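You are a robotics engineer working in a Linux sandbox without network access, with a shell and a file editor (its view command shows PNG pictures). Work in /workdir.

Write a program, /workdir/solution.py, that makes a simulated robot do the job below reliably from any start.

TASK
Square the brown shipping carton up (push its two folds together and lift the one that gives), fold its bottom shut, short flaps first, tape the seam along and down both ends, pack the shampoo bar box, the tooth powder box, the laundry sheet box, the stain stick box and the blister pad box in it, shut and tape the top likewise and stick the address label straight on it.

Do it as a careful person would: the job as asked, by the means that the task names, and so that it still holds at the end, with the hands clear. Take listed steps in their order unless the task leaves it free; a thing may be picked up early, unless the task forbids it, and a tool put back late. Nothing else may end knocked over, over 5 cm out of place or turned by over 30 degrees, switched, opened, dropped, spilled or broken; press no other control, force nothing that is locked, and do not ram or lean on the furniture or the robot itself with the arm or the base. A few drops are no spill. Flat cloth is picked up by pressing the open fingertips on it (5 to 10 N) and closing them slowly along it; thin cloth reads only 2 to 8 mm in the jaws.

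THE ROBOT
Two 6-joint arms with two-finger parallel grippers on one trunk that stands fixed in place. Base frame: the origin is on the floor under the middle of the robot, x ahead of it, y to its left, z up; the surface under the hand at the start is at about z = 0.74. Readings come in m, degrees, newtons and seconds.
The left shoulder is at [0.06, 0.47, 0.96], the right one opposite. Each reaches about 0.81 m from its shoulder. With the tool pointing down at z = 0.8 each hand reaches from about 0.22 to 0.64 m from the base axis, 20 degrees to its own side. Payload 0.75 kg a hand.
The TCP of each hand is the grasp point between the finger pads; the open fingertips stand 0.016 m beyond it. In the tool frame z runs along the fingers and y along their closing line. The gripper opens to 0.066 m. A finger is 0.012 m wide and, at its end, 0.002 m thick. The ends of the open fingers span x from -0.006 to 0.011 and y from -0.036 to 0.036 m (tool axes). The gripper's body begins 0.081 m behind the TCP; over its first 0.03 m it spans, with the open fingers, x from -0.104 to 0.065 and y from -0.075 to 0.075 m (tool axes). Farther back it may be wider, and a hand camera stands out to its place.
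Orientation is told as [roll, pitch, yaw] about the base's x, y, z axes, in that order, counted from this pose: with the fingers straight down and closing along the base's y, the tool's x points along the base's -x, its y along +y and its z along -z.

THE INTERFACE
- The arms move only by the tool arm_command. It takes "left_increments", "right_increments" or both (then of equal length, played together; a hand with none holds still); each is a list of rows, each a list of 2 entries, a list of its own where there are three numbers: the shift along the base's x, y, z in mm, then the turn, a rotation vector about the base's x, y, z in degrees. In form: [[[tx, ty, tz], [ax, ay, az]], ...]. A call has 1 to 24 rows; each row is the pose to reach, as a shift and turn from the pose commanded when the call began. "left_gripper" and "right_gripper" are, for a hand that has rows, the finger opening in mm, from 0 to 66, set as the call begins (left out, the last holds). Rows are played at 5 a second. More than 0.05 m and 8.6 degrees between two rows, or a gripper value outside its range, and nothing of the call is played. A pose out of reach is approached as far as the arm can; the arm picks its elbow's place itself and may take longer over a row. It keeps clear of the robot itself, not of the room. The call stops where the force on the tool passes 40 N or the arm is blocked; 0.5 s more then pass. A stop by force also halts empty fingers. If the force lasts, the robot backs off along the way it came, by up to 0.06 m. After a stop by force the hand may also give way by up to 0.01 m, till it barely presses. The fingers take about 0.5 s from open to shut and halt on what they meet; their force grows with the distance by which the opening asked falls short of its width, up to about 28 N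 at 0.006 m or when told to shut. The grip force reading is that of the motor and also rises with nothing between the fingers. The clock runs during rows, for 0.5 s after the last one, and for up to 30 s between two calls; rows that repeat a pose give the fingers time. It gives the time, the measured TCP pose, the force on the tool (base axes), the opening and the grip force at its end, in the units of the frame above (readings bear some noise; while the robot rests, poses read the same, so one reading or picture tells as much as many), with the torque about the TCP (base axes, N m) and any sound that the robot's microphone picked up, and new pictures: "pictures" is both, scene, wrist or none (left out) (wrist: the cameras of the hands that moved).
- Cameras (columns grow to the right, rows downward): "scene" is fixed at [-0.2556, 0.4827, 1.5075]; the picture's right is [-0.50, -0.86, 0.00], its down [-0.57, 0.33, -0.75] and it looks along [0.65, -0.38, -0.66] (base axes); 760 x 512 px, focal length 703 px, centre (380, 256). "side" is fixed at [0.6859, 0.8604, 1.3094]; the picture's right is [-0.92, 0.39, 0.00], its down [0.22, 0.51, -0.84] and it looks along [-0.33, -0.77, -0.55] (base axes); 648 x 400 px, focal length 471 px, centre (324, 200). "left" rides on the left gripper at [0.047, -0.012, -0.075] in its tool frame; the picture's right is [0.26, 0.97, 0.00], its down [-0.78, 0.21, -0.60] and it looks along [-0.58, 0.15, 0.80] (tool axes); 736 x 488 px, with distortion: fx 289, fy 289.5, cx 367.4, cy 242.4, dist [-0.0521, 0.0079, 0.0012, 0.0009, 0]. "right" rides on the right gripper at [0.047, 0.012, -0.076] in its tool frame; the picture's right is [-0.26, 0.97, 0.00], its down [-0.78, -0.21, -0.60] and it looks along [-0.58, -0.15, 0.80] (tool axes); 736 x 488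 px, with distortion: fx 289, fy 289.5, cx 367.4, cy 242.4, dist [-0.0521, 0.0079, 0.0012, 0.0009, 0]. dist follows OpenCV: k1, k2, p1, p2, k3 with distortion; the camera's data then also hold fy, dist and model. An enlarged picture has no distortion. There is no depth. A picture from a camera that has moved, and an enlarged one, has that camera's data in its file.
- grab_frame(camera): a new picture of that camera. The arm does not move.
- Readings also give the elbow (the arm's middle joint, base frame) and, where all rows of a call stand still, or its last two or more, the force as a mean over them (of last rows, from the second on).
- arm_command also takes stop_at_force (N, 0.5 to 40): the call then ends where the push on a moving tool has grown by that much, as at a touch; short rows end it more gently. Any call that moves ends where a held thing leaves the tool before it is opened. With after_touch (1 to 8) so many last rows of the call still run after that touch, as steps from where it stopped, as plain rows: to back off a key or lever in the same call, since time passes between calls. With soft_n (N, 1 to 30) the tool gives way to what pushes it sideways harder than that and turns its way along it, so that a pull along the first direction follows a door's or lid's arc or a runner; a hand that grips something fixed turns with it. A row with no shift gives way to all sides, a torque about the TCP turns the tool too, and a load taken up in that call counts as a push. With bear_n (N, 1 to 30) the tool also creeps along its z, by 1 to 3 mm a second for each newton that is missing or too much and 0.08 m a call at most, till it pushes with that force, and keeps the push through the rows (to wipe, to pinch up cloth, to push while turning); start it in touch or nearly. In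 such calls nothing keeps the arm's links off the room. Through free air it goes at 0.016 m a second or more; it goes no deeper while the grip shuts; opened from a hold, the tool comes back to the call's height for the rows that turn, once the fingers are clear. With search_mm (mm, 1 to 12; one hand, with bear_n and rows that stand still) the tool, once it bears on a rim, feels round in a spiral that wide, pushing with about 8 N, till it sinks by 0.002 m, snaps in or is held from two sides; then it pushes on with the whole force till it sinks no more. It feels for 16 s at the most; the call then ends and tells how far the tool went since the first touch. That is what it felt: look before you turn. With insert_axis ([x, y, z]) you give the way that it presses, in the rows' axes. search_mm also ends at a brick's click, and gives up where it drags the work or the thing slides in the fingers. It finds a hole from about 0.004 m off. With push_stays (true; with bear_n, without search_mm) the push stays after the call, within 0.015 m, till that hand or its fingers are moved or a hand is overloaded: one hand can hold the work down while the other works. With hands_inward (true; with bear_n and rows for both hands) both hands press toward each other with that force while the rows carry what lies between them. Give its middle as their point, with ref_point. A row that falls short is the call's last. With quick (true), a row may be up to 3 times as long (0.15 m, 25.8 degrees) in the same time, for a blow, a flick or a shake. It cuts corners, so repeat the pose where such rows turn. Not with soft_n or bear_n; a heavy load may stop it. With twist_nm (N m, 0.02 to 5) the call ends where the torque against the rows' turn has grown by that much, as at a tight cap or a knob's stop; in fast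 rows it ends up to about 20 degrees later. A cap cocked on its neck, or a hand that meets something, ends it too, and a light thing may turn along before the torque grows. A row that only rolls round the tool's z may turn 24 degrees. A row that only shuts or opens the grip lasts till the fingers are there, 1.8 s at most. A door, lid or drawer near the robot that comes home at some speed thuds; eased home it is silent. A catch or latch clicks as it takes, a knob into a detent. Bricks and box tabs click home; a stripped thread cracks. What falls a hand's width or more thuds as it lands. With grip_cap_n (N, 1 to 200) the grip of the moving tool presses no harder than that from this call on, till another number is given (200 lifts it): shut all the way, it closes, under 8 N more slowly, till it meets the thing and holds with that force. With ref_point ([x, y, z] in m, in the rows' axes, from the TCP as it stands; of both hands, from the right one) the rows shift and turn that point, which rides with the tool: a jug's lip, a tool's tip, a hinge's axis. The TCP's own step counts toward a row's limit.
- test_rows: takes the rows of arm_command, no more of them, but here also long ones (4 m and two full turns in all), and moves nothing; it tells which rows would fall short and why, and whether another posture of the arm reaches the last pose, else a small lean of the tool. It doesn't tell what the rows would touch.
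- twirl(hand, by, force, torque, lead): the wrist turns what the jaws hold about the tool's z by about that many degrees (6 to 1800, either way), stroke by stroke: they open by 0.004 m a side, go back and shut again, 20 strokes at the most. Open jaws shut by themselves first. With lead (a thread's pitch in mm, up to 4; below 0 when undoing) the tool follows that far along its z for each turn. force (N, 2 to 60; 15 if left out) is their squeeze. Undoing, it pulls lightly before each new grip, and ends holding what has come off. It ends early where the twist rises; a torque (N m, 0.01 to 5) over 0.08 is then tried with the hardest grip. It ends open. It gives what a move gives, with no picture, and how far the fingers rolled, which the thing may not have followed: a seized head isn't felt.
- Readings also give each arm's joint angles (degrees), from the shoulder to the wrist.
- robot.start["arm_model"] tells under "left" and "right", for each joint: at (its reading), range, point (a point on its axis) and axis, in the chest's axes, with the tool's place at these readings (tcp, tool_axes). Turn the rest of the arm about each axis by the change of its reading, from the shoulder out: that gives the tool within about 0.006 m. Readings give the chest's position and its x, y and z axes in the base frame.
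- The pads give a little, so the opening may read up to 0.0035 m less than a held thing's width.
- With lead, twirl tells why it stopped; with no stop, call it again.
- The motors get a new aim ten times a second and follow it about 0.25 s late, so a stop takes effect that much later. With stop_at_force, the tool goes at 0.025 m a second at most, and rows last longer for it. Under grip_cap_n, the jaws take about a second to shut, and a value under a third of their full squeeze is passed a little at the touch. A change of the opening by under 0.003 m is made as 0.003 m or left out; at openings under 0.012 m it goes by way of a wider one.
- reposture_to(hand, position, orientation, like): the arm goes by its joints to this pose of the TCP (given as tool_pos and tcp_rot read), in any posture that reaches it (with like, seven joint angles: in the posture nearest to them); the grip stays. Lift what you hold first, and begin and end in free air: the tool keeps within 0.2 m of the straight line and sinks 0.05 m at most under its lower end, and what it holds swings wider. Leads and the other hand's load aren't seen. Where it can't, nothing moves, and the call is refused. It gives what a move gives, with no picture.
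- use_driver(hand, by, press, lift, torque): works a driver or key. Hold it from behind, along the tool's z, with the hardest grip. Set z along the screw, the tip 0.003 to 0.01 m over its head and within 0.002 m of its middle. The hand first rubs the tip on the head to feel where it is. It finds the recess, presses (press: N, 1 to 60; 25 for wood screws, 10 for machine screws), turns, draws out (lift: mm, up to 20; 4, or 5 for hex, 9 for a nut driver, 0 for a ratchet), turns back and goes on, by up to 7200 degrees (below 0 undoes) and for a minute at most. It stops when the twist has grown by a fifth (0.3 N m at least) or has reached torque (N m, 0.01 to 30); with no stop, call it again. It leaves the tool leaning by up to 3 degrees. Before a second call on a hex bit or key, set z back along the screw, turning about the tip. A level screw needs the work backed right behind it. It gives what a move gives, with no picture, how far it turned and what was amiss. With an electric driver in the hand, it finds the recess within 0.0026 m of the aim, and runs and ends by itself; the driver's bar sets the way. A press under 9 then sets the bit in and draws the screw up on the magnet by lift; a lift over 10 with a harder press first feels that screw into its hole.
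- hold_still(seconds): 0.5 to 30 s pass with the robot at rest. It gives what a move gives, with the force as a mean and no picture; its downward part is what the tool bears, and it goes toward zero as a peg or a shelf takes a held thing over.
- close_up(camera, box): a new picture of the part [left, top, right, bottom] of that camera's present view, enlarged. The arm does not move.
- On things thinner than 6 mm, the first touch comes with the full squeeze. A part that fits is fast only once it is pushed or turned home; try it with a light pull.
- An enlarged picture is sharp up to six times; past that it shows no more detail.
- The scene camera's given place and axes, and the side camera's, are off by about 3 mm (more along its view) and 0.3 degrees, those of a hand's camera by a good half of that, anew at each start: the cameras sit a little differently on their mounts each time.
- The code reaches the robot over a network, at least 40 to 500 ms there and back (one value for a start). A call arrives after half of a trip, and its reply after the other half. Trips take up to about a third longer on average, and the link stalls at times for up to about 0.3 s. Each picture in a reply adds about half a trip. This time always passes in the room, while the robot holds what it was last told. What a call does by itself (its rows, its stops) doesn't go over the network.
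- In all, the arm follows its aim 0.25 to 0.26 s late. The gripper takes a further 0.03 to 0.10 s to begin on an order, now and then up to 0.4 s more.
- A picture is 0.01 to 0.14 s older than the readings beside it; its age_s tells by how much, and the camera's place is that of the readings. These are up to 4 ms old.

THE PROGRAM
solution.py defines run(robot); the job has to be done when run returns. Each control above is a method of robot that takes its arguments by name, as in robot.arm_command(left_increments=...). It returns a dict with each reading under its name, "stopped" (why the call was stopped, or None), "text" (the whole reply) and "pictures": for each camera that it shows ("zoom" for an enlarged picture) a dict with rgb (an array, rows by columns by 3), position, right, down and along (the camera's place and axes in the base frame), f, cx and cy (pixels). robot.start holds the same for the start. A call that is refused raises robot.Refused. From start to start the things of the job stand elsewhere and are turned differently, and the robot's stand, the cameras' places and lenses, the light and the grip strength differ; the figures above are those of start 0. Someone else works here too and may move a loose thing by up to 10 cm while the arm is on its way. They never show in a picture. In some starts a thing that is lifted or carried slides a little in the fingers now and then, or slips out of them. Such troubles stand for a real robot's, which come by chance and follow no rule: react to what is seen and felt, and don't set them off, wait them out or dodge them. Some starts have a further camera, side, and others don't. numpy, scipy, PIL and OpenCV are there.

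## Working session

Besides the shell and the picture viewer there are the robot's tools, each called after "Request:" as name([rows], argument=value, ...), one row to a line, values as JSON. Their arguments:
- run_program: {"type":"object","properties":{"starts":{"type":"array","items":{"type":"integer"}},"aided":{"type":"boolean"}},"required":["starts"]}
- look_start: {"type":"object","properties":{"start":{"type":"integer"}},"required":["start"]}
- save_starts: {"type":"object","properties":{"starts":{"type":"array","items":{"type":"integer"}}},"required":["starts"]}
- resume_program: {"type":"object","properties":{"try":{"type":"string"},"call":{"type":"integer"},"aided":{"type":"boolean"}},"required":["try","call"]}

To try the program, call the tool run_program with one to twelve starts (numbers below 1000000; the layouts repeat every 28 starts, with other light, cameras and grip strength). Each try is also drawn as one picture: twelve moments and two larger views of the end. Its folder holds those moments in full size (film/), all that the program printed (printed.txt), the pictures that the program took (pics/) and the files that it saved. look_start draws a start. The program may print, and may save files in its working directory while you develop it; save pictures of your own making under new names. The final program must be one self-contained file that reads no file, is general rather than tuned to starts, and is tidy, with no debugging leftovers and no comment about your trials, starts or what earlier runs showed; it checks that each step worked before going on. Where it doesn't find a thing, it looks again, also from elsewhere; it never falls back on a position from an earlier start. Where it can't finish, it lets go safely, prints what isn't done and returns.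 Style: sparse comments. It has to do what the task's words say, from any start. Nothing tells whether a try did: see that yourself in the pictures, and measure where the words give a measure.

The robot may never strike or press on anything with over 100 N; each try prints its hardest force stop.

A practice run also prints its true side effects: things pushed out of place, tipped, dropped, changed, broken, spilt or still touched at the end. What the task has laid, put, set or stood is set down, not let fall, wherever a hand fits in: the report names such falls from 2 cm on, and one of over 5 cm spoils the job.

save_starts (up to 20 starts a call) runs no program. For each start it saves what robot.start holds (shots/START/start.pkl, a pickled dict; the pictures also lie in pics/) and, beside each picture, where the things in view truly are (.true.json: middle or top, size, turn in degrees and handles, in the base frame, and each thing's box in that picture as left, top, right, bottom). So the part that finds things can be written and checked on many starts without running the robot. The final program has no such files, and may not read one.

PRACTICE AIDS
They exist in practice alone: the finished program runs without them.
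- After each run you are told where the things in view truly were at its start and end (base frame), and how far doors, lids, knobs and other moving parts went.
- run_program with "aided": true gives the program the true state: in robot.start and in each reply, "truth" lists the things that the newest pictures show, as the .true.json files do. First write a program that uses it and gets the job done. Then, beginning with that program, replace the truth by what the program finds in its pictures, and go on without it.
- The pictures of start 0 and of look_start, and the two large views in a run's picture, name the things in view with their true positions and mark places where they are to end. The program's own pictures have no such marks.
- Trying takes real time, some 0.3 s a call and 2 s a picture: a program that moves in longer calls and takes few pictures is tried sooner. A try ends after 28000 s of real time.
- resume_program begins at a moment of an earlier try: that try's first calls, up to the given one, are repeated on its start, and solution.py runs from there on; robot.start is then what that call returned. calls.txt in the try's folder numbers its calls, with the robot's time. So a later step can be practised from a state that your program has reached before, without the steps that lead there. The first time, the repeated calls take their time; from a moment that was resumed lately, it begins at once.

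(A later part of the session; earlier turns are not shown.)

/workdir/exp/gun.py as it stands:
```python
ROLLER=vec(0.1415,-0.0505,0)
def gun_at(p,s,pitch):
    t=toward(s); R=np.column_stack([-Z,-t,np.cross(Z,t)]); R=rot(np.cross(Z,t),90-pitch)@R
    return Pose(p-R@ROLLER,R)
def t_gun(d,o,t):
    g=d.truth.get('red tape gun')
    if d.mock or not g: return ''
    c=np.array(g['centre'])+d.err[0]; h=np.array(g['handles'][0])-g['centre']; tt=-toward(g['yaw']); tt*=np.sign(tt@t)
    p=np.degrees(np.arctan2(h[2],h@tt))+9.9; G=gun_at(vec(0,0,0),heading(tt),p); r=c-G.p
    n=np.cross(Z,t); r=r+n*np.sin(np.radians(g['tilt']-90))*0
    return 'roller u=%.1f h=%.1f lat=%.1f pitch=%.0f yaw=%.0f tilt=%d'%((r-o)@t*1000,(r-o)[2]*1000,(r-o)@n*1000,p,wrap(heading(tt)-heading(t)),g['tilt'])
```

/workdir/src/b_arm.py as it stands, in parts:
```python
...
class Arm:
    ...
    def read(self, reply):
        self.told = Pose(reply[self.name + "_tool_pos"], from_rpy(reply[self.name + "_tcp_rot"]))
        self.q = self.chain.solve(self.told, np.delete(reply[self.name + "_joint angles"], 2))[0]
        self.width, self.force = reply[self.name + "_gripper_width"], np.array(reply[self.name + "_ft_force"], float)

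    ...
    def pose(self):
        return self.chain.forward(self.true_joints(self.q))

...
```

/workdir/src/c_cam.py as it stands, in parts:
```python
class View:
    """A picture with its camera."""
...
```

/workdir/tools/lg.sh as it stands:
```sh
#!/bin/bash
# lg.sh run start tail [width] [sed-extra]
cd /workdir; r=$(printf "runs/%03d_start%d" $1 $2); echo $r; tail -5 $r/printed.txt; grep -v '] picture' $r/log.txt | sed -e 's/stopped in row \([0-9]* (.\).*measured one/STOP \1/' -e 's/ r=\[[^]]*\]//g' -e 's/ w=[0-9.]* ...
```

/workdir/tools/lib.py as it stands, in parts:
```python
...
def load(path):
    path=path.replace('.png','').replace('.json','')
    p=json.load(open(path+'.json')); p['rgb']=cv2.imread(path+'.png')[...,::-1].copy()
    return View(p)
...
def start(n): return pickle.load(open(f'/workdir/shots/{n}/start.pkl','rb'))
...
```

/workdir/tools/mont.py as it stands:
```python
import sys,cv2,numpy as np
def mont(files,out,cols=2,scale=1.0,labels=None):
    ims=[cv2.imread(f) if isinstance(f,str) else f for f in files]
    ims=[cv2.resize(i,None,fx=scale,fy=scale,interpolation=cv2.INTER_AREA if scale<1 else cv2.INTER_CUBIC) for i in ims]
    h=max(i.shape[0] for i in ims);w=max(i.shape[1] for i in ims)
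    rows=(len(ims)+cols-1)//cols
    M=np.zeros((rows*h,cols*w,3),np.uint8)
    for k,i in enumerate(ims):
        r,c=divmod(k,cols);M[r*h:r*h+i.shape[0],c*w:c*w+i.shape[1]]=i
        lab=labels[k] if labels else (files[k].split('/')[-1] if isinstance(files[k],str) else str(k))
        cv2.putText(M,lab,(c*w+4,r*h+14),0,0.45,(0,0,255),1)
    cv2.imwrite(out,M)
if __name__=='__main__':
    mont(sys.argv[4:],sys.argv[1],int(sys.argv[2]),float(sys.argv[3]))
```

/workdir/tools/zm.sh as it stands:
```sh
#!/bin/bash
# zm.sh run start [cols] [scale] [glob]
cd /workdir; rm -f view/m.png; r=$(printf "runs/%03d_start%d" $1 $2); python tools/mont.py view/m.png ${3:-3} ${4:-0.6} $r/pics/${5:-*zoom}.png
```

View /workdir/start0/pics/000_scene.png

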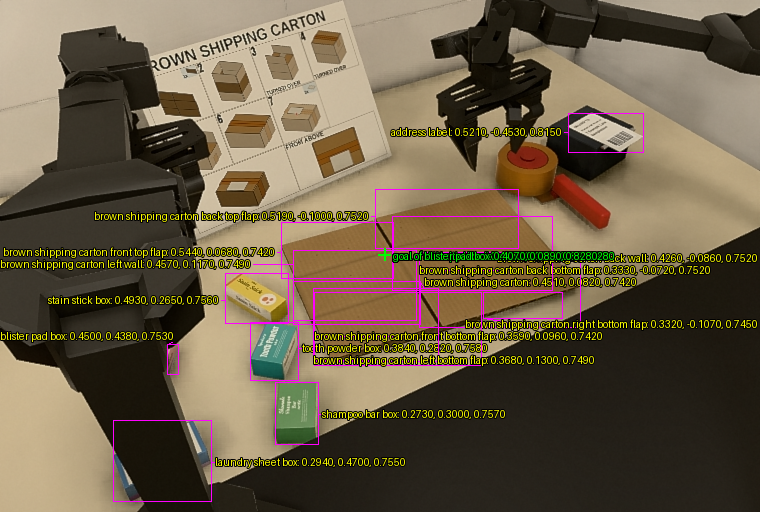

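```bash
cd /workdir; ls view pics | head -60; ls runs | head -20; ls runs/001*/pics 2>/dev/null | head -20; cat tools/d_tape.py; cat tools/lib.py; cat tools/mock.py
```

```text
pics:

view:
m.png
m0.png
m1.png
003_start7
004_start8
005_start0
006_start0
007_start3
008_start12
008_start23
009_start11
009_start12
010_start11
010_start12
011_start11
012_start11
012_start22
012_start23
012_start9
013_start11
013_start12
013_start23
013_start9
exec(open('/workdir/tools/lib.py').read()); exec(open('/workdir/exp/gun.py').read())
ch=Arm('right',start(0)).chain
g=Pose([-0.075,-0.019,-0.003],aim(vec(np.cos(np.radians(31)),0,-np.sin(np.radians(31))),-Y))
def reach(x,y,s,top,keys):
    t=toward(s); o=vec(x,y,top)-0.1235*t
    return [norm((gun_at(o+u*t+h*Z,s,p)@g)@vec(0,0,-0.2)-ch.shoulder) for u,h,p in keys]
K=[(-0.025,-0.05,93),(-0.012,0,93),(0.12,0.012,45),(0.247,0.012,33),(0.259,-0.05,28)]
for top in(0.93,0.848):
    print('top',top)
    for x in(0.34,0.38,0.42,0.46):
        out=[]
        for y in(-0.25,-0.2,-0.15,-0.1,-0.05,0,0.05):
            b=min((max(reach(x,y,s,top,K)),s) for s in range(90,200,5)); out.append('%.2f:%.3f@%d'%(y,*b))
        print(x,'  '.join(out))
import sys,pickle,json,glob,os,numpy as np
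for f in sorted(glob.glob('/workdir/src/*.py')): exec(compile(open(f).read(),f,'exec'))
np.set_printoptions(precision=2,suppress=True,linewidth=220)
def load(path):
    path=path.replace('.png','').replace('.json','')
    p=json.load(open(path+'.json')); p['rgb']=cv2.imread(path+'.png')[...,::-1].copy()
    return View(p)
def draw(v,segs,pose=None,scale=1,img=None,col=(255,0,0)):
    if img is None: img=cv2.resize(v.rgb[...,::-1],None,fx=scale,fy=scale,interpolation=cv2.INTER_CUBIC)
    for a,b in segs:
        px=(v.project(np.linspace(a,b,12),pose)+0.5)*scale-0.5
        cv2.polylines(img,[np.round(px*16).astype(np.int32)],False,col,1,cv2.LINE_AA,4)
    return img
def tile(imgs,cols,path='/workdir/view/m.png'):
    h=max(i.shape[0] for i in imgs); w=max(i.shape[1] for i in imgs); rows=-(-len(imgs)//cols)
    out=np.zeros((rows*h,cols*w,3),np.uint8)
    for k,i in enumerate(imgs): out[k//cols*h:k//cols*h+i.shape[0],k%cols*w:k%cols*w+i.shape[1]]=i
    cv2.imwrite(path,out)
def truth(n):
    th={}
    for f in glob.glob(f'/workdir/shots/{n}/pics/*.true.json'):
        for t in json.load(open(f))['things']: th[t['name'].replace('brown shipping carton','C').strip()]=t
    return th
def start(n): return pickle.load(open(f'/workdir/shots/{n}/start.pkl','rb'))
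def flat_from(th):
    if 'C' in th: t=th['C']; return Pose([*t['centre'][:2],0.74],rot(Z,t['yaw']))
    t=th['C left wall']; R=rot(Z,heading(t['axis'])+90); return Pose(vec(*t['centre'][:2],0.74)+0.035*R[:,0],R)
def flat_of(n): return flat_from(truth(n))
"""Kinematic dry run of solution.py: python3 tools/mock.py START"""
import sys,pickle,json,glob,os,numpy as np
src=open('/workdir/solution.py').read()
os.makedirs('/tmp/mock',exist_ok=True); os.chdir('/tmp/mock')
G={'__name__':'sol'}; exec(compile(src,'solution.py','exec'),G)
Pose,Chain,from_rpy,to_rpy,from_rotvec,HANDS=[G[k] for k in 'Pose Chain from_rpy to_rpy from_rotvec HANDS'.split()]
class Mock:
    mock=True
    class Refused(Exception): pass
    def __init__(s,n):
        s.start=pickle.load(open(f'/workdir/shots/{n}/start.pkl','rb'))
        th={}
        for f in glob.glob(f'/workdir/shots/{n}/pics/*.true.json'):
            for t in json.load(open(f))['things']: th[t['name']]=t
        if os.path.exists('/workdir/tools/guns.json'):
            g=json.load(open('/workdir/tools/guns.json')).get(str(n))
            if g: th['red tape gun']=g
        s.start['truth']=list(th.values())
        s.ch={h:Chain(s.start['arm_model'][h],np.array([0,0,.96])) for h in HANDS}
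        s.q={h:s.ch[h].at.copy() for h in HANDS}; s.p={h:G['Arm'](h,s.start).sent for h in HANDS}
        s.w={h:0.066 for h in HANDS}; s.t=0; s.n=0
    def reply(s,pics=False):
        r=dict(s.start); r['t']=s.t; r['text']=''
        for h in HANDS:
            r[h+'_tool_pos']=s.p[h].p.tolist(); r[h+'_tcp_rot']=to_rpy(s.p[h].R).tolist(); r[h+'_joint angles']=np.insert(s.q[h],2,0).tolist(); r[h+'_gripper_width']=s.w[h]
        r['pictures']=dict(s.start['pictures'],zoom=s.start['pictures']['scene'])
        return r
    def check(s,h,p,q,m,k):
        msg=[]
        if m<1: msg.append('limit %.0f q=%s'%(m,np.round(q)))
        if np.abs(q-s.q[h]).max()>25: msg.append('jump %s->%s'%(np.round(s.q[h]),np.round(q)))
        body=p@np.array([[x,y,z] for x,z in((-0.03,-0.081),(0.03,-0.081),(0.03,-0.13),(-0.03,-0.13)) for y in(-0.075,0.075)]+[[-0.104,y,z] for y in(-0.03,0.03) for z in(-0.081,-0.13)]+[[0.065,0,-0.081],[0.04,0,-0.2],[-0.04,0,-0.2],[0,0.04,-0.2],[0,-0.04,-0.2]])
        if body[:,2].min()<0.745: msg.append('table %.3f'%body[:,2].min())
        if ((body[:,0]<0.185)&(body[:,2]<0.845)).any(): msg.append('platform')
        if msg and (s.n,h) not in s.said: s.said.add((s.n,h)); print('call',s.n,'row',k,h,msg)
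    said=set()
    def arm_command(s,**a):
        s.n+=1
        for h in HANDS:
            rows=a.get(h+'_increments')
            if rows is None: continue
            assert 1<=len(rows)<=24
            c=s.p[h]
            for k,(d,r) in enumerate(rows):
                p=Pose(c.p+np.array(d)/1000,from_rotvec(r)@c.R)
                g=s.p[h].gap(p)
                assert a.get('quick') or (g[0]<0.0501 and g[1]<8.6),(s.n,g)
                q,m=s.ch[h].solve(p,s.q[h]); s.check(h,p,q,m,k); s.q[h]=q; s.p[h]=p
            if a.get(h+'_gripper') is not None: s.w[h]=a[h+'_gripper']/1000
            n=len(rows)
        s.t+=0.2*n+0.7
        return s.reply()
    def reposture_to(s,hand,position,orientation,like=None):
        s.n+=1; p=Pose(position,from_rpy(orientation))
        q,m=s.ch[hand].solve(p,None if like is None else np.delete(like,2)); s.q[hand]=q; s.check(hand,p,q,m,0); s.p[hand]=p; s.t+=3
        return s.reply()
    def grab_frame(s,**a): s.n+=1; return s.reply()
    def close_up(s,**a): s.n+=1; return s.reply()
    def hold_still(s,seconds): s.n+=1; s.t+=seconds; return s.reply()
for n in sys.argv[1:]:
    m=Mock(int(n)); m.said=set(); G['run'](m); print('start',n,'calls',m.n,'t %.0f'%m.t)
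```

```bash
cd /workdir; ls old; ls runs/00[3-8]*/pics | head -60; python - <<'E'
exec(open('/workdir/tools/lib.py').read())
for n in range(28):
    s=start(n); v=View(s['pictures']['scene']); print(n, v.pose.p, v.f, v.size, View(s['pictures']['side']).pose.p)
E
```

```text
b_arm.py
dev.py
runs/003_start7/pics:
000_left.json
000_left.png
000_right.json
000_right.png
000_scene.json
000_scene.png
000_side.json
000_side.png
001_zoom.json
001_zoom.png
002_zoom.json
002_zoom.png
003_zoom.json
003_zoom.png
004_zoom.json
004_zoom.png
005_zoom.json
005_zoom.png

runs/004_start8/pics:
000_left.json
000_left.png
000_right.json
000_right.png
000_scene.json
000_scene.png
000_side.json
000_side.png
001_zoom.json
001_zoom.png
002_zoom.json
002_zoom.png
003_zoom.json
003_zoom.png
004_zoom.json
004_zoom.png
005_right.json
005_right.png
007_right.json
007_right.png
007_scene.json
007_scene.png
008_right.json
008_right.png

runs/005_start0/pics:
000_left.json
000_left.png
000_right.json
000_right.png
000_scene.json
000_scene.png
000_side.json
000_side.png
011_zoom.json
011_zoom.png
012_zoom.json
012_zoom.png
015_side.json
0 [-0.26  0.48  1.51] [703.4 703.4] [760. 512.] [0.69 0.86 1.31]
1 [0.11 1.27 2.07] [703.4 703.4] [760. 512.] [0.16 0.86 1.33]
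2 [-0.04  0.58  1.73] [586.8 586.8] [760. 512.] [0.12 1.   1.23]
3 [0.04 1.01 1.65] [703.4 703.4] [760. 512.] [-0.32  1.47  1.34]
4 [0.13 0.43 1.66] [575.5 575.5] [760. 512.] [0.04 1.13 1.22]
5 [0.12 1.05 1.7 ] [703.4 703.4] [760. 512.] [0.73 1.21 1.37]
6 [0.34 0.76 1.49] [582.4 582.4] [760. 512.] [0.05 1.2  1.19]
7 [-0.44 -0.71  1.77] [703.4 703.4] [760. 512.] [0.13 0.98 1.19]
8 [ 0.35 -0.58  1.67] [450.7 450.7] [760. 512.] [-0.09  0.85  1.15]
9 [0.5  0.89 1.54] [530.9 530.9] [760. 512.] [-0.24 -0.62  1.25]
10 [0.86 1.16 1.67] [703.4 703.4] [760. 512.] [0.12 1.03 1.15]
11 [0.75 0.91 1.9 ] [703.4 703.4] [760. 512.] [0.06 0.91 1.18]
12 [0.16 0.5  1.71] [584.2 584.2] [760. 512.] [-0.15  1.51  1.51]
13 [0.32 0.78 1.42] [590. 590.] [760. 512.] [-0.   -0.9   1.29]
14 [0.24 0.76 1.47] [591.1 591.1] [760. 512.] [0.81 1.19 1.23]
15 [0.21 0.94 1.38] [626.7 626.7] [760. 512.] [0.73 1.37 1.26]
16 [-0.01  1.51  1.87] [703.4 703.4] [760. 512.] [0.3  1.08 1.09]
17 [0.19 0.57 1.73] [476.3 476.3] [760. 512.] [0.79 1.22 1.26]
18 [ 0.08 -0.73  1.54] [558.9 558.9] [760. 512.] [0.27 0.88 1.3 ]
19 [ 0.33 -0.48  1.72] [460.2 460.2] [760. 512.] [0.18 1.02 1.08]
20 [0.14 0.85 1.39] [621.6 621.6] [760. 512.] [-0.07  1.68  1.19]
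21 [-0.03  1.41  1.94] [703.4 703.4] [760. 512.] [0.18 1.01 1.19]
22 [ 0.17 -0.74  1.52] [536.7 536.7] [760. 512.] [0.25 0.92 1.13]
23 [-0.56 -0.65  1.73] [703.4 703.4] [760. 512.] [0.24 0.95 1.32]
24 [-0.14 -0.66  1.67] [563.7 563.7] [760. 512.] [-0.33  0.56  1.34]
25 [ 0.82 -0.57  1.59] [496.9 496.9] [760. 512.] [0.03 1.22 1.11]
26 [0.02 0.6  1.63] [650.7 650.7] [760. 512.] [0.01 0.95 1.08]
27 [0.31 1.   1.43] [603.7 603.7] [760. 512.] [-0.05  1.79  1.27]
```

View /workdir/runs/003_start7/pics/001_zoom.png

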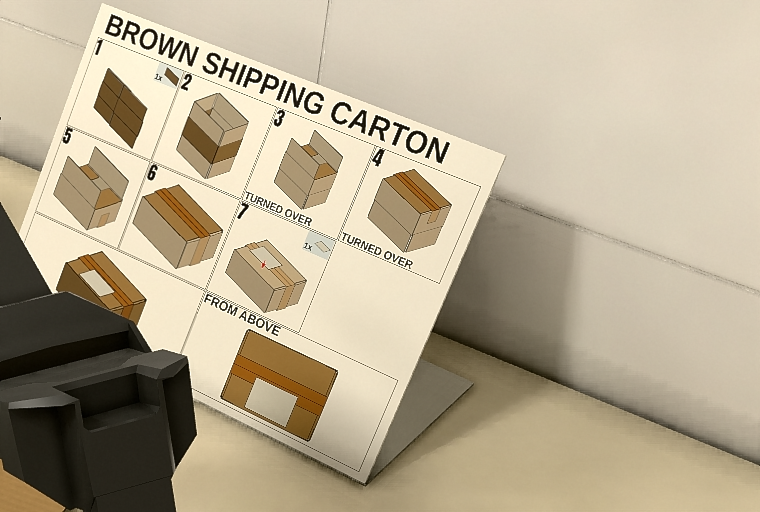

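```bash
cd /workdir; cat shots/0/pics/000_scene.true.json | python -c "
import json,sys
d=json.load(sys.stdin)
for k,v in d.items():
    if k!='things': print(k,v)
for t in d['things']: print(t)
" | cut -c1-400
```

```text
time_s 0.0
{'name': 'brown shipping carton', 'centre': [0.451, 0.082, 0.742], 'size': [0.24, 0.101, 0.004], 'yaw': -99.0, 'tilt': 0, 'foot_top_z': [0.74, 0.743], 'box': [293, 281, 420, 324]}
{'name': 'shampoo bar box', 'centre': [0.273, 0.3, 0.757], 'size': [0.07, 0.05, 0.034], 'yaw': -28.0, 'tilt': 0, 'foot_top_z': [0.74, 0.774], 'box': [275, 382, 318, 444]}
{'name': 'brown shipping carton inside', 'top': [0.407, 0.089, 0.828], 'size': [0.228, 0.158], 'yaw': -99.0}
{'name': 'tooth powder box', 'centre': [0.384, 0.282, 0.758], 'size': [0.07, 0.045, 0.036], 'yaw': -41.0, 'tilt': 0, 'foot_top_z': [0.74, 0.776], 'box': [250, 322, 298, 380]}
{'name': 'laundry sheet box', 'centre': [0.294, 0.47, 0.755], 'size': [0.1, 0.052, 0.03], 'yaw': -89.0, 'tilt': 0, 'foot_top_z': [0.74, 0.77], 'box': [113, 420, 211, 501]}
{'name': 'stain stick box', 'centre': [0.493, 0.265, 0.756], 'size': [0.095, 0.034, 0.032], 'yaw': -157.0, 'tilt': 0, 'foot_top_z': [0.74, 0.772], 'box': [225, 273, 288, 323]}
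{'name': 'blister pad box', 'centre': [0.45, 0.438, 0.753], 'size': [0.08, 0.048, 0.026], 'yaw': -33.0, 'tilt': 0, 'foot_top_z': [0.74, 0.766], 'box': [167, 344, 178, 374]}
{'name': 'address label', 'centre': [0.521, -0.453, 0.815], 'size': [0.076, 0.114, 0.0], 'yaw': -78.0, 'tilt': 0, 'foot_top_z': [0.814, 0.816], 'box': [568, 113, 643, 152]}
{'name': 'brown shipping carton back bottom flap', 'centre': [0.333, -0.072, 0.752], 'handles': [[0.293, -0.105, 0.752]], 'moves': 'turns', 'axis': [-0.15, -0.99, 0.0], 'pivot': [0.376, -0.078, 0.752], 'now': 0.0, 'shut_open': [90.0, 0.0], 'box': [419, 252, 580, 327]}
{'name': 'brown shipping carton back wall', 'centre': [0.426, -0.086, 0.752], 'moves': 'turns', 'axis': [-0.99, 0.15, 0.0], 'pivot': [0.408, -0.205, 0.75], 'now': 178.0, 'shut_open': [90.0, 0.0], 'box': [392, 216, 552, 290]}
{'name': 'brown shipping carton right bottom flap', 'centre': [0.332, -0.107, 0.745], 'handles': [[0.301, -0.075, 0.744]], 'moves': 'turns', 'axis': [0.15, 0.99, -0.03], 'pivot': [0.374, -0.114, 0.745], 'now': -0.0, 'shut_open': [90.0, 0.0], 'box': [483, 292, 562, 318]}
{'name': 'brown shipping carton front bottom flap', 'centre': [0.359, 0.096, 0.742], 'handles': [[0.33, 0.14, 0.742]], 'moves': 'turns', 'axis': [0.15, 0.99, 0.0], 'pivot': [0.401, 0.089, 0.742], 'now': 0.0, 'shut_open': [90.0, 0.0], 'box': [314, 292, 481, 365]}
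{'name': 'brown shipping carton back top flap', 'centre': [0.519, -0.1, 0.752], 'handles': [[0.553, -0.105, 0.752]], 'moves': 'turns', 'axis': [0.15, 0.99, 0.0], 'pivot': [0.476, -0.094, 0.752], 'now': 0.0, 'shut_open': [90.0, 0.0], 'box': [375, 189, 518, 248]}
{'name': 'brown shipping carton left bottom flap', 'centre': [0.368, 0.13, 0.749], 'handles': [[0.329, 0.108, 0.75]], 'moves': 'turns', 'axis': [-0.15, -0.99, 0.03], 'pivot': [0.41, 0.124, 0.749], 'now': 0.0, 'shut_open': [90.0, 0.0], 'box': [313, 288, 438, 361]}
{'name': 'brown shipping carton left wall', 'centre': [0.457, 0.117, 0.749], 'moves': 'turns', 'axis': [-0.99, 0.15, 0.0], 'pivot': [0.444, 0.033, 0.75], 'now': 2.0, 'shut_open': [90.0, 0.0], 'box': [293, 250, 416, 320]}
{'name': 'brown shipping carton front top flap', 'centre': [0.544, 0.068, 0.742], 'handles': [[0.579, 0.062, 0.742]], 'moves': 'turns', 'axis': [-0.15, -0.99, 0.0], 'pivot': [0.501, 0.074, 0.742], 'now': 0.0, 'shut_open': [90.0, 0.0], 'box': [281, 222, 393, 278]}
```

```bash
cd /workdir; cat tools/d_gun.py tools/d_gun2.py; cat exp/e4.py | head -60; ls runs/0*/ | grep -v pics | sort | uniq -c | sort -rn | head -14; for r in runs/*; do if grep -q -i gun $r/log.txt 2>/dev/null; then echo $r; fi; done
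```

```text
exec(open('/workdir/tools/lib.py').read())
st=start(0); ch=Arm('right',st).chain
ROLLER=vec(0.1415,-0.0505,0)
def grasp(al,flip,gx=-0.065):
    z=vec(np.cos(np.radians(al)),0,-np.sin(np.radians(al)))
    return Pose([gx,-0.019,0],aim(z,-Y if flip else Y))
def gun_at(p,s,lean):
    t=toward(s); R=np.column_stack([-Z,-t,np.cross(Z,t)]); R=rot(np.cross(Z,t),lean)@R
    return Pose(p-R@ROLLER,R)
def path(c,s,top):
    t=toward(s); P=lambda u,z:vec(c[0],c[1],top+z)+u*t
    K=[(P(-.137,-.05),-10),(P(-.137,0),-5),(P(-.12,.012),0),(P(0,.012),25),(P(.12,.012),50),(P(.137,0),55),(P(.137,-.05),60),(P(.137,-.05),30)]
    G=[gun_at(p,s,l) for p,l in K]
    return [a.blend(b,u) for a,b in zip(G,G[1:]) for u in (0,.33,.67)]+[G[-1]]
def run(poses,branch):
    q,m=ch.solve(poses[0])
    if branch: q=q.copy(); q[3]=wrap(q[3]+180); q[5]=wrap(q[5]+180); q[4]*=-1
    Q=[];M=[]
    for P in poses: q,m=ch.solve(P,q); Q.append(q); M.append(min(m,abs(q[4])-5))
    return np.array(Q),min(M)
if __name__=='__main__':
  for al in (45,):
    for flip in (0,1):
        g=grasp(al,flip); print('alpha',al,'flip',flip)
        for x,y,yaw in ((.52,-.24,10),(.46,-.54,12),(.42,-.34,10),(.49,-.17,23)):
            print('   pick',[ (np.round(r[0][0]).astype(int).tolist(),round(r[1])) for r in (run([Pose([x,y,.769],rot(Z,yaw))@g],b) for b in(0,1))])
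        for c in ((.42,0),(.42,-.1),(.36,-.05)):
            out=[]
            for s in range(-180,180,30):
                best=max((min(run([G@g for G in path(c,s,top)],b)[1] for top in(.85,.93)),b) for b in(0,1))
                out.append('%d:%d%s'%(s,best[0],'*'*best[1]) if best[0]>-20 else '')
            print('  ',c,' '.join(out))
__name__='x'; exec(open('/workdir/tools/d_gun.py').read())
for al,flip,s,c in ((45,0,180,(.4,-.08)),(45,0,150,(.4,-.08)),(45,1,150,(.4,-.08)),(45,1,180,(.4,-.08)),(45,1,210,(.4,-.08)),(90,1,150,(.4,-.08))):
    g=grasp(al,flip); print(al,flip,s)
    P=[G@g for G in path(c,s,.85)]; Q,m=run(P,0)
    for q,p in list(zip(Q,P))[::3]: print('   ',np.round(q),round(norm(p@vec(0,0,-.2)-ch.shoulder),2),np.round(p@vec(0,0,-.2),2))
def calib(d):
    C=d.truth['C']; c0=vec(*C['centre'][:2],0.74); e=toward(C['yaw']); mid=c0+0.085*e
    rng=np.random.default_rng(5)
    cam={'left':(vec(.047,-.012,-.075),unit([-.58,.15,.8])),'right':(vec(.047,.012,-.076),unit([-.58,-.15,.8]))}
    def sample(h):
        sg=1 if h=='left' else -1
        while True:
            p=vec(rng.uniform(0.27,0.52),mid[1]+sg*rng.uniform(0.14,0.3),rng.uniform(0.9,1.1))
            z=toward(heading(mid-p)+rng.uniform(-40,40),rng.uniform(35,100))
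            R=rot(z,rng.uniform(-70,70))@aim(z,np.cross(Z,toward(heading(mid-p))))
            P=Pose(p,R); v=R.T@(mid-P@cam[h][0])
            if unit(v)@unit(cam[h][1]+vec(0.25,0,0.2))<0.93: continue
            q=d.q(h); ok=True
            for s in np.linspace(0,1,20):
                q2,m=d.chain[h].solve(d.cmd[h].blend(P,s),q)
                if m<12 and s>0.2 or q2[4]<20: ok=False;break
                q=q2
            if ok: return P
    for k in range(12):
        d.go(left=sample('left'),right=sample('right'),pictures='wrist',quiet=True,step=0.04,turn=8)
        for j in range(2):
            d.go(**{h:Pose(d.cmd[h].p+rng.normal(0,0.012,3),from_rotvec(rng.normal(0,2,3))@d.cmd[h].R) for h in HANDS},quiet=True,step=0.01)
    pickle.dump(d.rec,open('rec.pkl','wb'))
def gun(d):
    G=d.truth['red tape gun']; g=Pose([*G['centre'][:2],0.769],rot(Z,G['yaw']))
    P=Pose(g@vec(-0.055,-0.019,-0.008),aim(-Z,-g.R[:,1]))
    d.jump('right',P.moved(0.15*Z),flip=False)
    d.settle(right=P.moved(0.05*Z),pictures='wrist')
    d.settle(right=P,step=0.01,pictures='wrist')
    d.go(rg=0,hold=3,pictures='wrist')
    d.go(right=d.cmd['right'].moved(0.12*Z),step=0.015,pictures='both'); log(d.truth['red tape gun'])
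    d.zoom('scene',g.p+0.1*Z,0.15); log(d.truth['red tape gun'])
    T=Pose([0.5,-0.05,1.05],aim(toward(55),toward(55+90)))
    d.go(right=[d.cmd['right'].moved(0.1*Z),Pose([0.42,-0.2,1.05],aim(-Z,toward(-130))),Pose([0.42,-0.2,1.05],aim(-Z,toward(145)))],quiet=True)
    d.go(right=T,pictures='both',turn=5); log(d.truth['red tape gun'])
    d.zoom('scene',T.p-0.1*Z,0.15); d.zoom('side',T.p-0.1*Z,0.15);log(d.truth['red tape gun'])
def run(robot):
    d=Dev(robot); log(time.strftime('%H:%M:%S'))
    (gun if layout(robot)==23 else calib)(d)
    log(time.strftime('%H:%M:%S'))
     64 solution.py
     64 printed.txt
     64 film.png
     64 film
     64 calls.txt
     63 
     61 log.txt
     50 rec.pkl
     27 states.pkl
      1 runs/032_start9/:
      1 runs/031_start9/:
      1 runs/030_start9/:
      1 runs/029_start9/:
      1 runs/028_start9/:
runs/006_start0
runs/007_start3
runs/008_start12
runs/008_start23
runs/009_start11
runs/009_start12
runs/010_start11
runs/010_start12
runs/011_start11
runs/012_start23
runs/013_start11
runs/013_start12
runs/013_start23
runs/013_start9
runs/014_start12
runs/014_start15
runs/014_start23
runs/014_start9
runs/015_start2
runs/015_start22
runs/015_start26
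runs/015_start5
runs/029_start9
runs/030_start9
```

```bash
cd /workdir; tools/lg.sh 32 9 60 200; tools/zm.sh 31 9 3 0.6
```

```text
runs/032_start9
carton [396.1, -22.8, 875.5] yaw -32.2 z [ 0. -0. 1.] th 90.0 parts 9 res 1.6 bbf=90.2 fbf=90.1 ftf=1.7 lbf=90.0 lw=90.0 rbf=90.0 C=[350, -96, 876]/-32/90
[166] lift t=261.1 | r [308 30 1146] d=[-1.6 -0.4 -3.0] F=[0 2 -1] # bbf=90.2 fbf=90.1 ftf=1.7 lbf=90.0 lw=90.0 rbf=90.0 C=[350 -96 876]/-32/90
roller u=43.0 h=96.0 lat=3.3 pitch=25 yaw=0 tilt=90
[167] lift t=262.6 | r [309 30 1164] d=[-1.2 -0.4 -0.5] F=[-1 -14 -9] # bbf=90.2 fbf=90.1 ftf=1.7 lbf=90.0 lw=90.0 rbf=90.0 C=[350 -96 876]/-32/90 || heard: snap
roller u=43.3 h=112.8 lat=3.3 pitch=25 yaw=0 tilt=91
[168] lift t=264.2 | r [309 30 1188] d=[-1.2 0.2 -0.9] F=[-2 -14 -9] # bbf=90.2 fbf=90.1 ftf=1.7 lbf=90.0 lw=90.0 rbf=90.0 C=[350 -96 876]/-32/90
roller u=44.0 h=137.6 lat=2.4 pitch=25 yaw=0 tilt=91
[169] t=268.9 | l [425 36 973] d=[-1.1 2.6 0.0] F=[-8 6 -1] # bbf=90.2 fbf=90.1 ftf=1.7 lbf=90.0 lw=90.0 rbf=90.0 C=[351 -102 876]/-32/90
[170] t=270.6 | l [426 35 943] d=[-0.2 1.8 0.3] F=[1 0 3] # bbf=90.2 fbf=90.1 ftf=1.7 lbf=90.0 lw=90.0 rbf=90.0 C=[351 -102 876]/-32/90
[171] hold t=272.4 | l [427 33 949] d=[0.8 -0.5 6.7] F=[1 -1 16] # bbf=90.2 fbf=90.1 ftf=1.7 lbf=90.0 lw=90.0 rbf=90.0 C=[351 -102 876]/-32/90
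[172] drag t=275.1 | l [412 -35 949] d=[0.9 1.4 6.1] F=[-8 9 12] # bbf=90.3 fbf=90.3 ftf=1.7 lbf=90.0 lw=90.0 rbf=90.0 C=[350 -109 876]/-32/90
carton [395.6, -35.5, 875.2] yaw -31.9 z [0. 0. 1.] th 90.0 parts 9 res 1.8 bbf=90.3 fbf=90.3 ftf=1.7 lbf=90.0 lw=90.0 rbf=90.0 C=[350, -109, 876]/-32/90
[175] beside t=279.0 | r [582 -153 1072] d=[0.3 -0.6 -3.0] F=[-11 -4 -7] # bbf=90.3 fbf=90.3 ftf=1.7 lbf=90.0 lw=90.0 rbf=90.0 C=[350 -110 876]/-32/90
[176] t=280.3 STOP 1 (r | r [585 -149 1042] d=[-0.0 -0.0 -0.0] F=[7 3 0] # bbf=90.3 fbf=90.3 ftf=1.7 lbf=90.0 lw=90.0 rbf=90.0 C=[350 -110 876]/-32/90
[177] touch t=281.7 STOP 4 (r | r [581 -144 1013] d=[-0.0 -0.0 -0.0] F=[3 1 -4] # bbf=90.3 fbf=90.3 ftf=1.7 lbf=90.0 lw=90.0 rbf=90.0 C=[351 -109 876]/-32/90
roller u=-21.6 h=-121.3 lat=33.0 pitch=102 yaw=24 tilt=85
[178] press 3 t=283.1 | r [575 -138 1008] d=[-5.2 5.9 -4.8] F=[23 8 0] # bbf=90.3 fbf=90.3 ftf=1.7 lbf=90.0 lw=90.0 rbf=90.0 C=[349 -108 876]/-31/90
roller u=-13.8 h=-126.2 lat=32.8 pitch=102 yaw=26 tilt=85
[179] press 5 t=284.6 | r [565 -126 1015] d=[-15.4 18.6 1.8] F=[-4 -2 -8] # bbf=90.3 fbf=90.3 ftf=1.7 lbf=90.0 lw=90.0 rbf=90.0 C=[334 -100 876]/-30/90
roller u=4.0 h=-119.3 lat=24.1 pitch=102 yaw=24 tilt=86
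[180] press 7 t=286.0 | r [559 -118 1011] d=[-21.7 26.8 -2.0] F=[6 2 -5] # bbf=90.3 fbf=90.3 ftf=1.7 lbf=90.0 lw=90.0 rbf=90.0 rtf=1.2 C=[323 -94 876]/-29/90
roller u=18.6 h=-121.5 lat=21.0 pitch=103 yaw=24 tilt=86
[181] up t=289.9 | r [537 -112 1092] d=[-20.3 25.3 -3.2] F=[9 5 -4] # bbf=90.2 fbf=90.2 ftf=1.7 lbf=90.0 lw=90.0 rbf=90.0 rtf=1.2 C=[313 -89 876]/-28/90
roller u=36.4 h=-45.5 lat=-6.9 pitch=99 yaw=3 tilt=90
[182] up t=291.6 | r [532 -112 1108] d=[-25.5 25.4 -7.5] F=[5 2 -8] # bbf=90.2 fbf=90.2 ftf=1.7 lbf=90.0 lw=90.0 rbf=90.0 rtf=1.2 C=[308 -87 876]/-28/90
roller u=41.8 h=-31.5 lat=-2.3 pitch=99 yaw=3 tilt=90
[183] up t=293.4 | r [523 -118 1127] d=[-34.4 19.4 -8.5] F=[3 1 -6] # bbf=90.2 fbf=90.2 ftf=1.7 lbf=90.0 lw=90.0 rbf=90.0 rtf=1.2 C=[305 -85 876]/-28/90
roller u=42.4 h=-13.7 lat=2.7 pitch=98 yaw=-0 tilt=91
[185] edge t=298.3 | r [498 -94 1134] d=[-1.6 7.7 -26.2] F=[18 13 5] # bbf=90.2 btf=-1.1 fbf=90.2 ftf=1.7 lbf=90.0 lw=90.0 rbf=90.0 rtf=1.2 C=[306 -85 876]/-28/90
roller u=11.3 h=-20.5 lat=-15.4 pitch=83 yaw=-28 tilt=86
[187] top t=302.8 | r [397 -38 1128] d=[10.1 -7.1 -26.1] F=[12 9 0] # bbf=90.2 btf=-0.8 fbf=90.2 ftf=1.7 lbf=90.0 lw=90.0 rbf=90.0 rtf=1.2 C=[283 -69 876]/-32/90
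roller u=60.9 h=-18.5 lat=10.9 pitch=64 yaw=-10 tilt=86
[188] top t=306.9 | r [297 23 1128] d=[18.3 -12.2 -8.2] F=[4 -15 -5] # bbf=90.2 fbf=90.3 ftf=1.7 lbf=90.0 lw=90.0 rbf=90.0 rtf=1.2 C=[276 -64 876]/-33/90
roller u=113.0 h=12.8 lat=19.8 pitch=45 yaw=-9 tilt=81
[190] top t=311.2 | r [168 96 1100] d=[-7.5 -3.5 -9.3] F=[2 -13 -4] # bbf=90.2 fbf=90.3 ftf=1.7 lbf=90.0 lw=90.0 rbf=90.0 rtf=1.2 C=[276 -65 876]/-33/90
roller u=228.0 h=12.8 lat=31.8 pitch=34 yaw=-9 tilt=76
[192] edge t=316.1 | r [169 98 1057] d=[38.0 -29.3 -5.1] F=[2 -11 -2] # bbf=90.2 fbf=90.3 ftf=1.7 lbf=90.0 lw=90.0 rbf=90.0 rtf=1.2 C=[276 -64 876]/-33/90
roller u=198.0 h=14.1 lat=44.1 pitch=22 yaw=-11 tilt=85
[194] down t=318.5 | r [167 107 1035] d=[37.7 -21.7 6.8] F=[0 2 7] # bbf=90.2 fbf=90.3 ftf=1.7 lbf=90.0 lw=90.0 rbf=90.0 rtf=1.2 C=[276 -64 876]/-33/90
roller u=193.1 h=13.4 lat=34.7 pitch=16 yaw=-9 tilt=84
[195] down t=320.4 | r [166 113 1014] d=[37.3 -16.3 5.0] F=[2 -10 4] # bbf=90.2 fbf=90.3 ftf=1.7 lbf=90.0 lw=90.0 rbf=90.0 rtf=1.2 C=[276 -64 876]/-33/90
roller u=190.2 h=12.4 lat=41.9 pitch=11 yaw=-13 tilt=70
[196] down t=322.1 | r [166 116 998] d=[37.5 -13.3 9.3] F=[2 -6 6] # bbf=90.2 fbf=90.3 ftf=1.7 lbf=90.0 lw=90.0 rbf=90.0 rtf=1.2 C=[276 -64 876]/-33/90
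roller u=188.0 h=11.8 lat=45.8 pitch=7 yaw=-15 tilt=65
roller u=188.0 h=11.8 lat=45.8 pitch=7 yaw=-15 tilt=65
[198] off t=324.3 | r [121 116 1006] d=[10.2 -24.6 12.1] F=[2 0 0] # bbf=90.2 fbf=90.3 ftf=1.7 lbf=90.0 lw=90.0 rbf=90.0 rtf=1.2 C=[275 -64 876]/-33/90
roller u=227.3 h=11.2 lat=58.5 pitch=9 yaw=-12 tilt=65
[200] away t=327.4 | r [103 93 1068] d=[19.7 -64.8 -21.8] F=[0 4 -8] # bbf=90.2 fbf=90.3 ftf=1.7 lbf=90.0 lw=90.0 rbf=90.0 rtf=1.2 C=[276 -64 876]/-33/90
roller u=250.9 h=20.8 lat=91.3 pitch=23 yaw=-11 tilt=87
```

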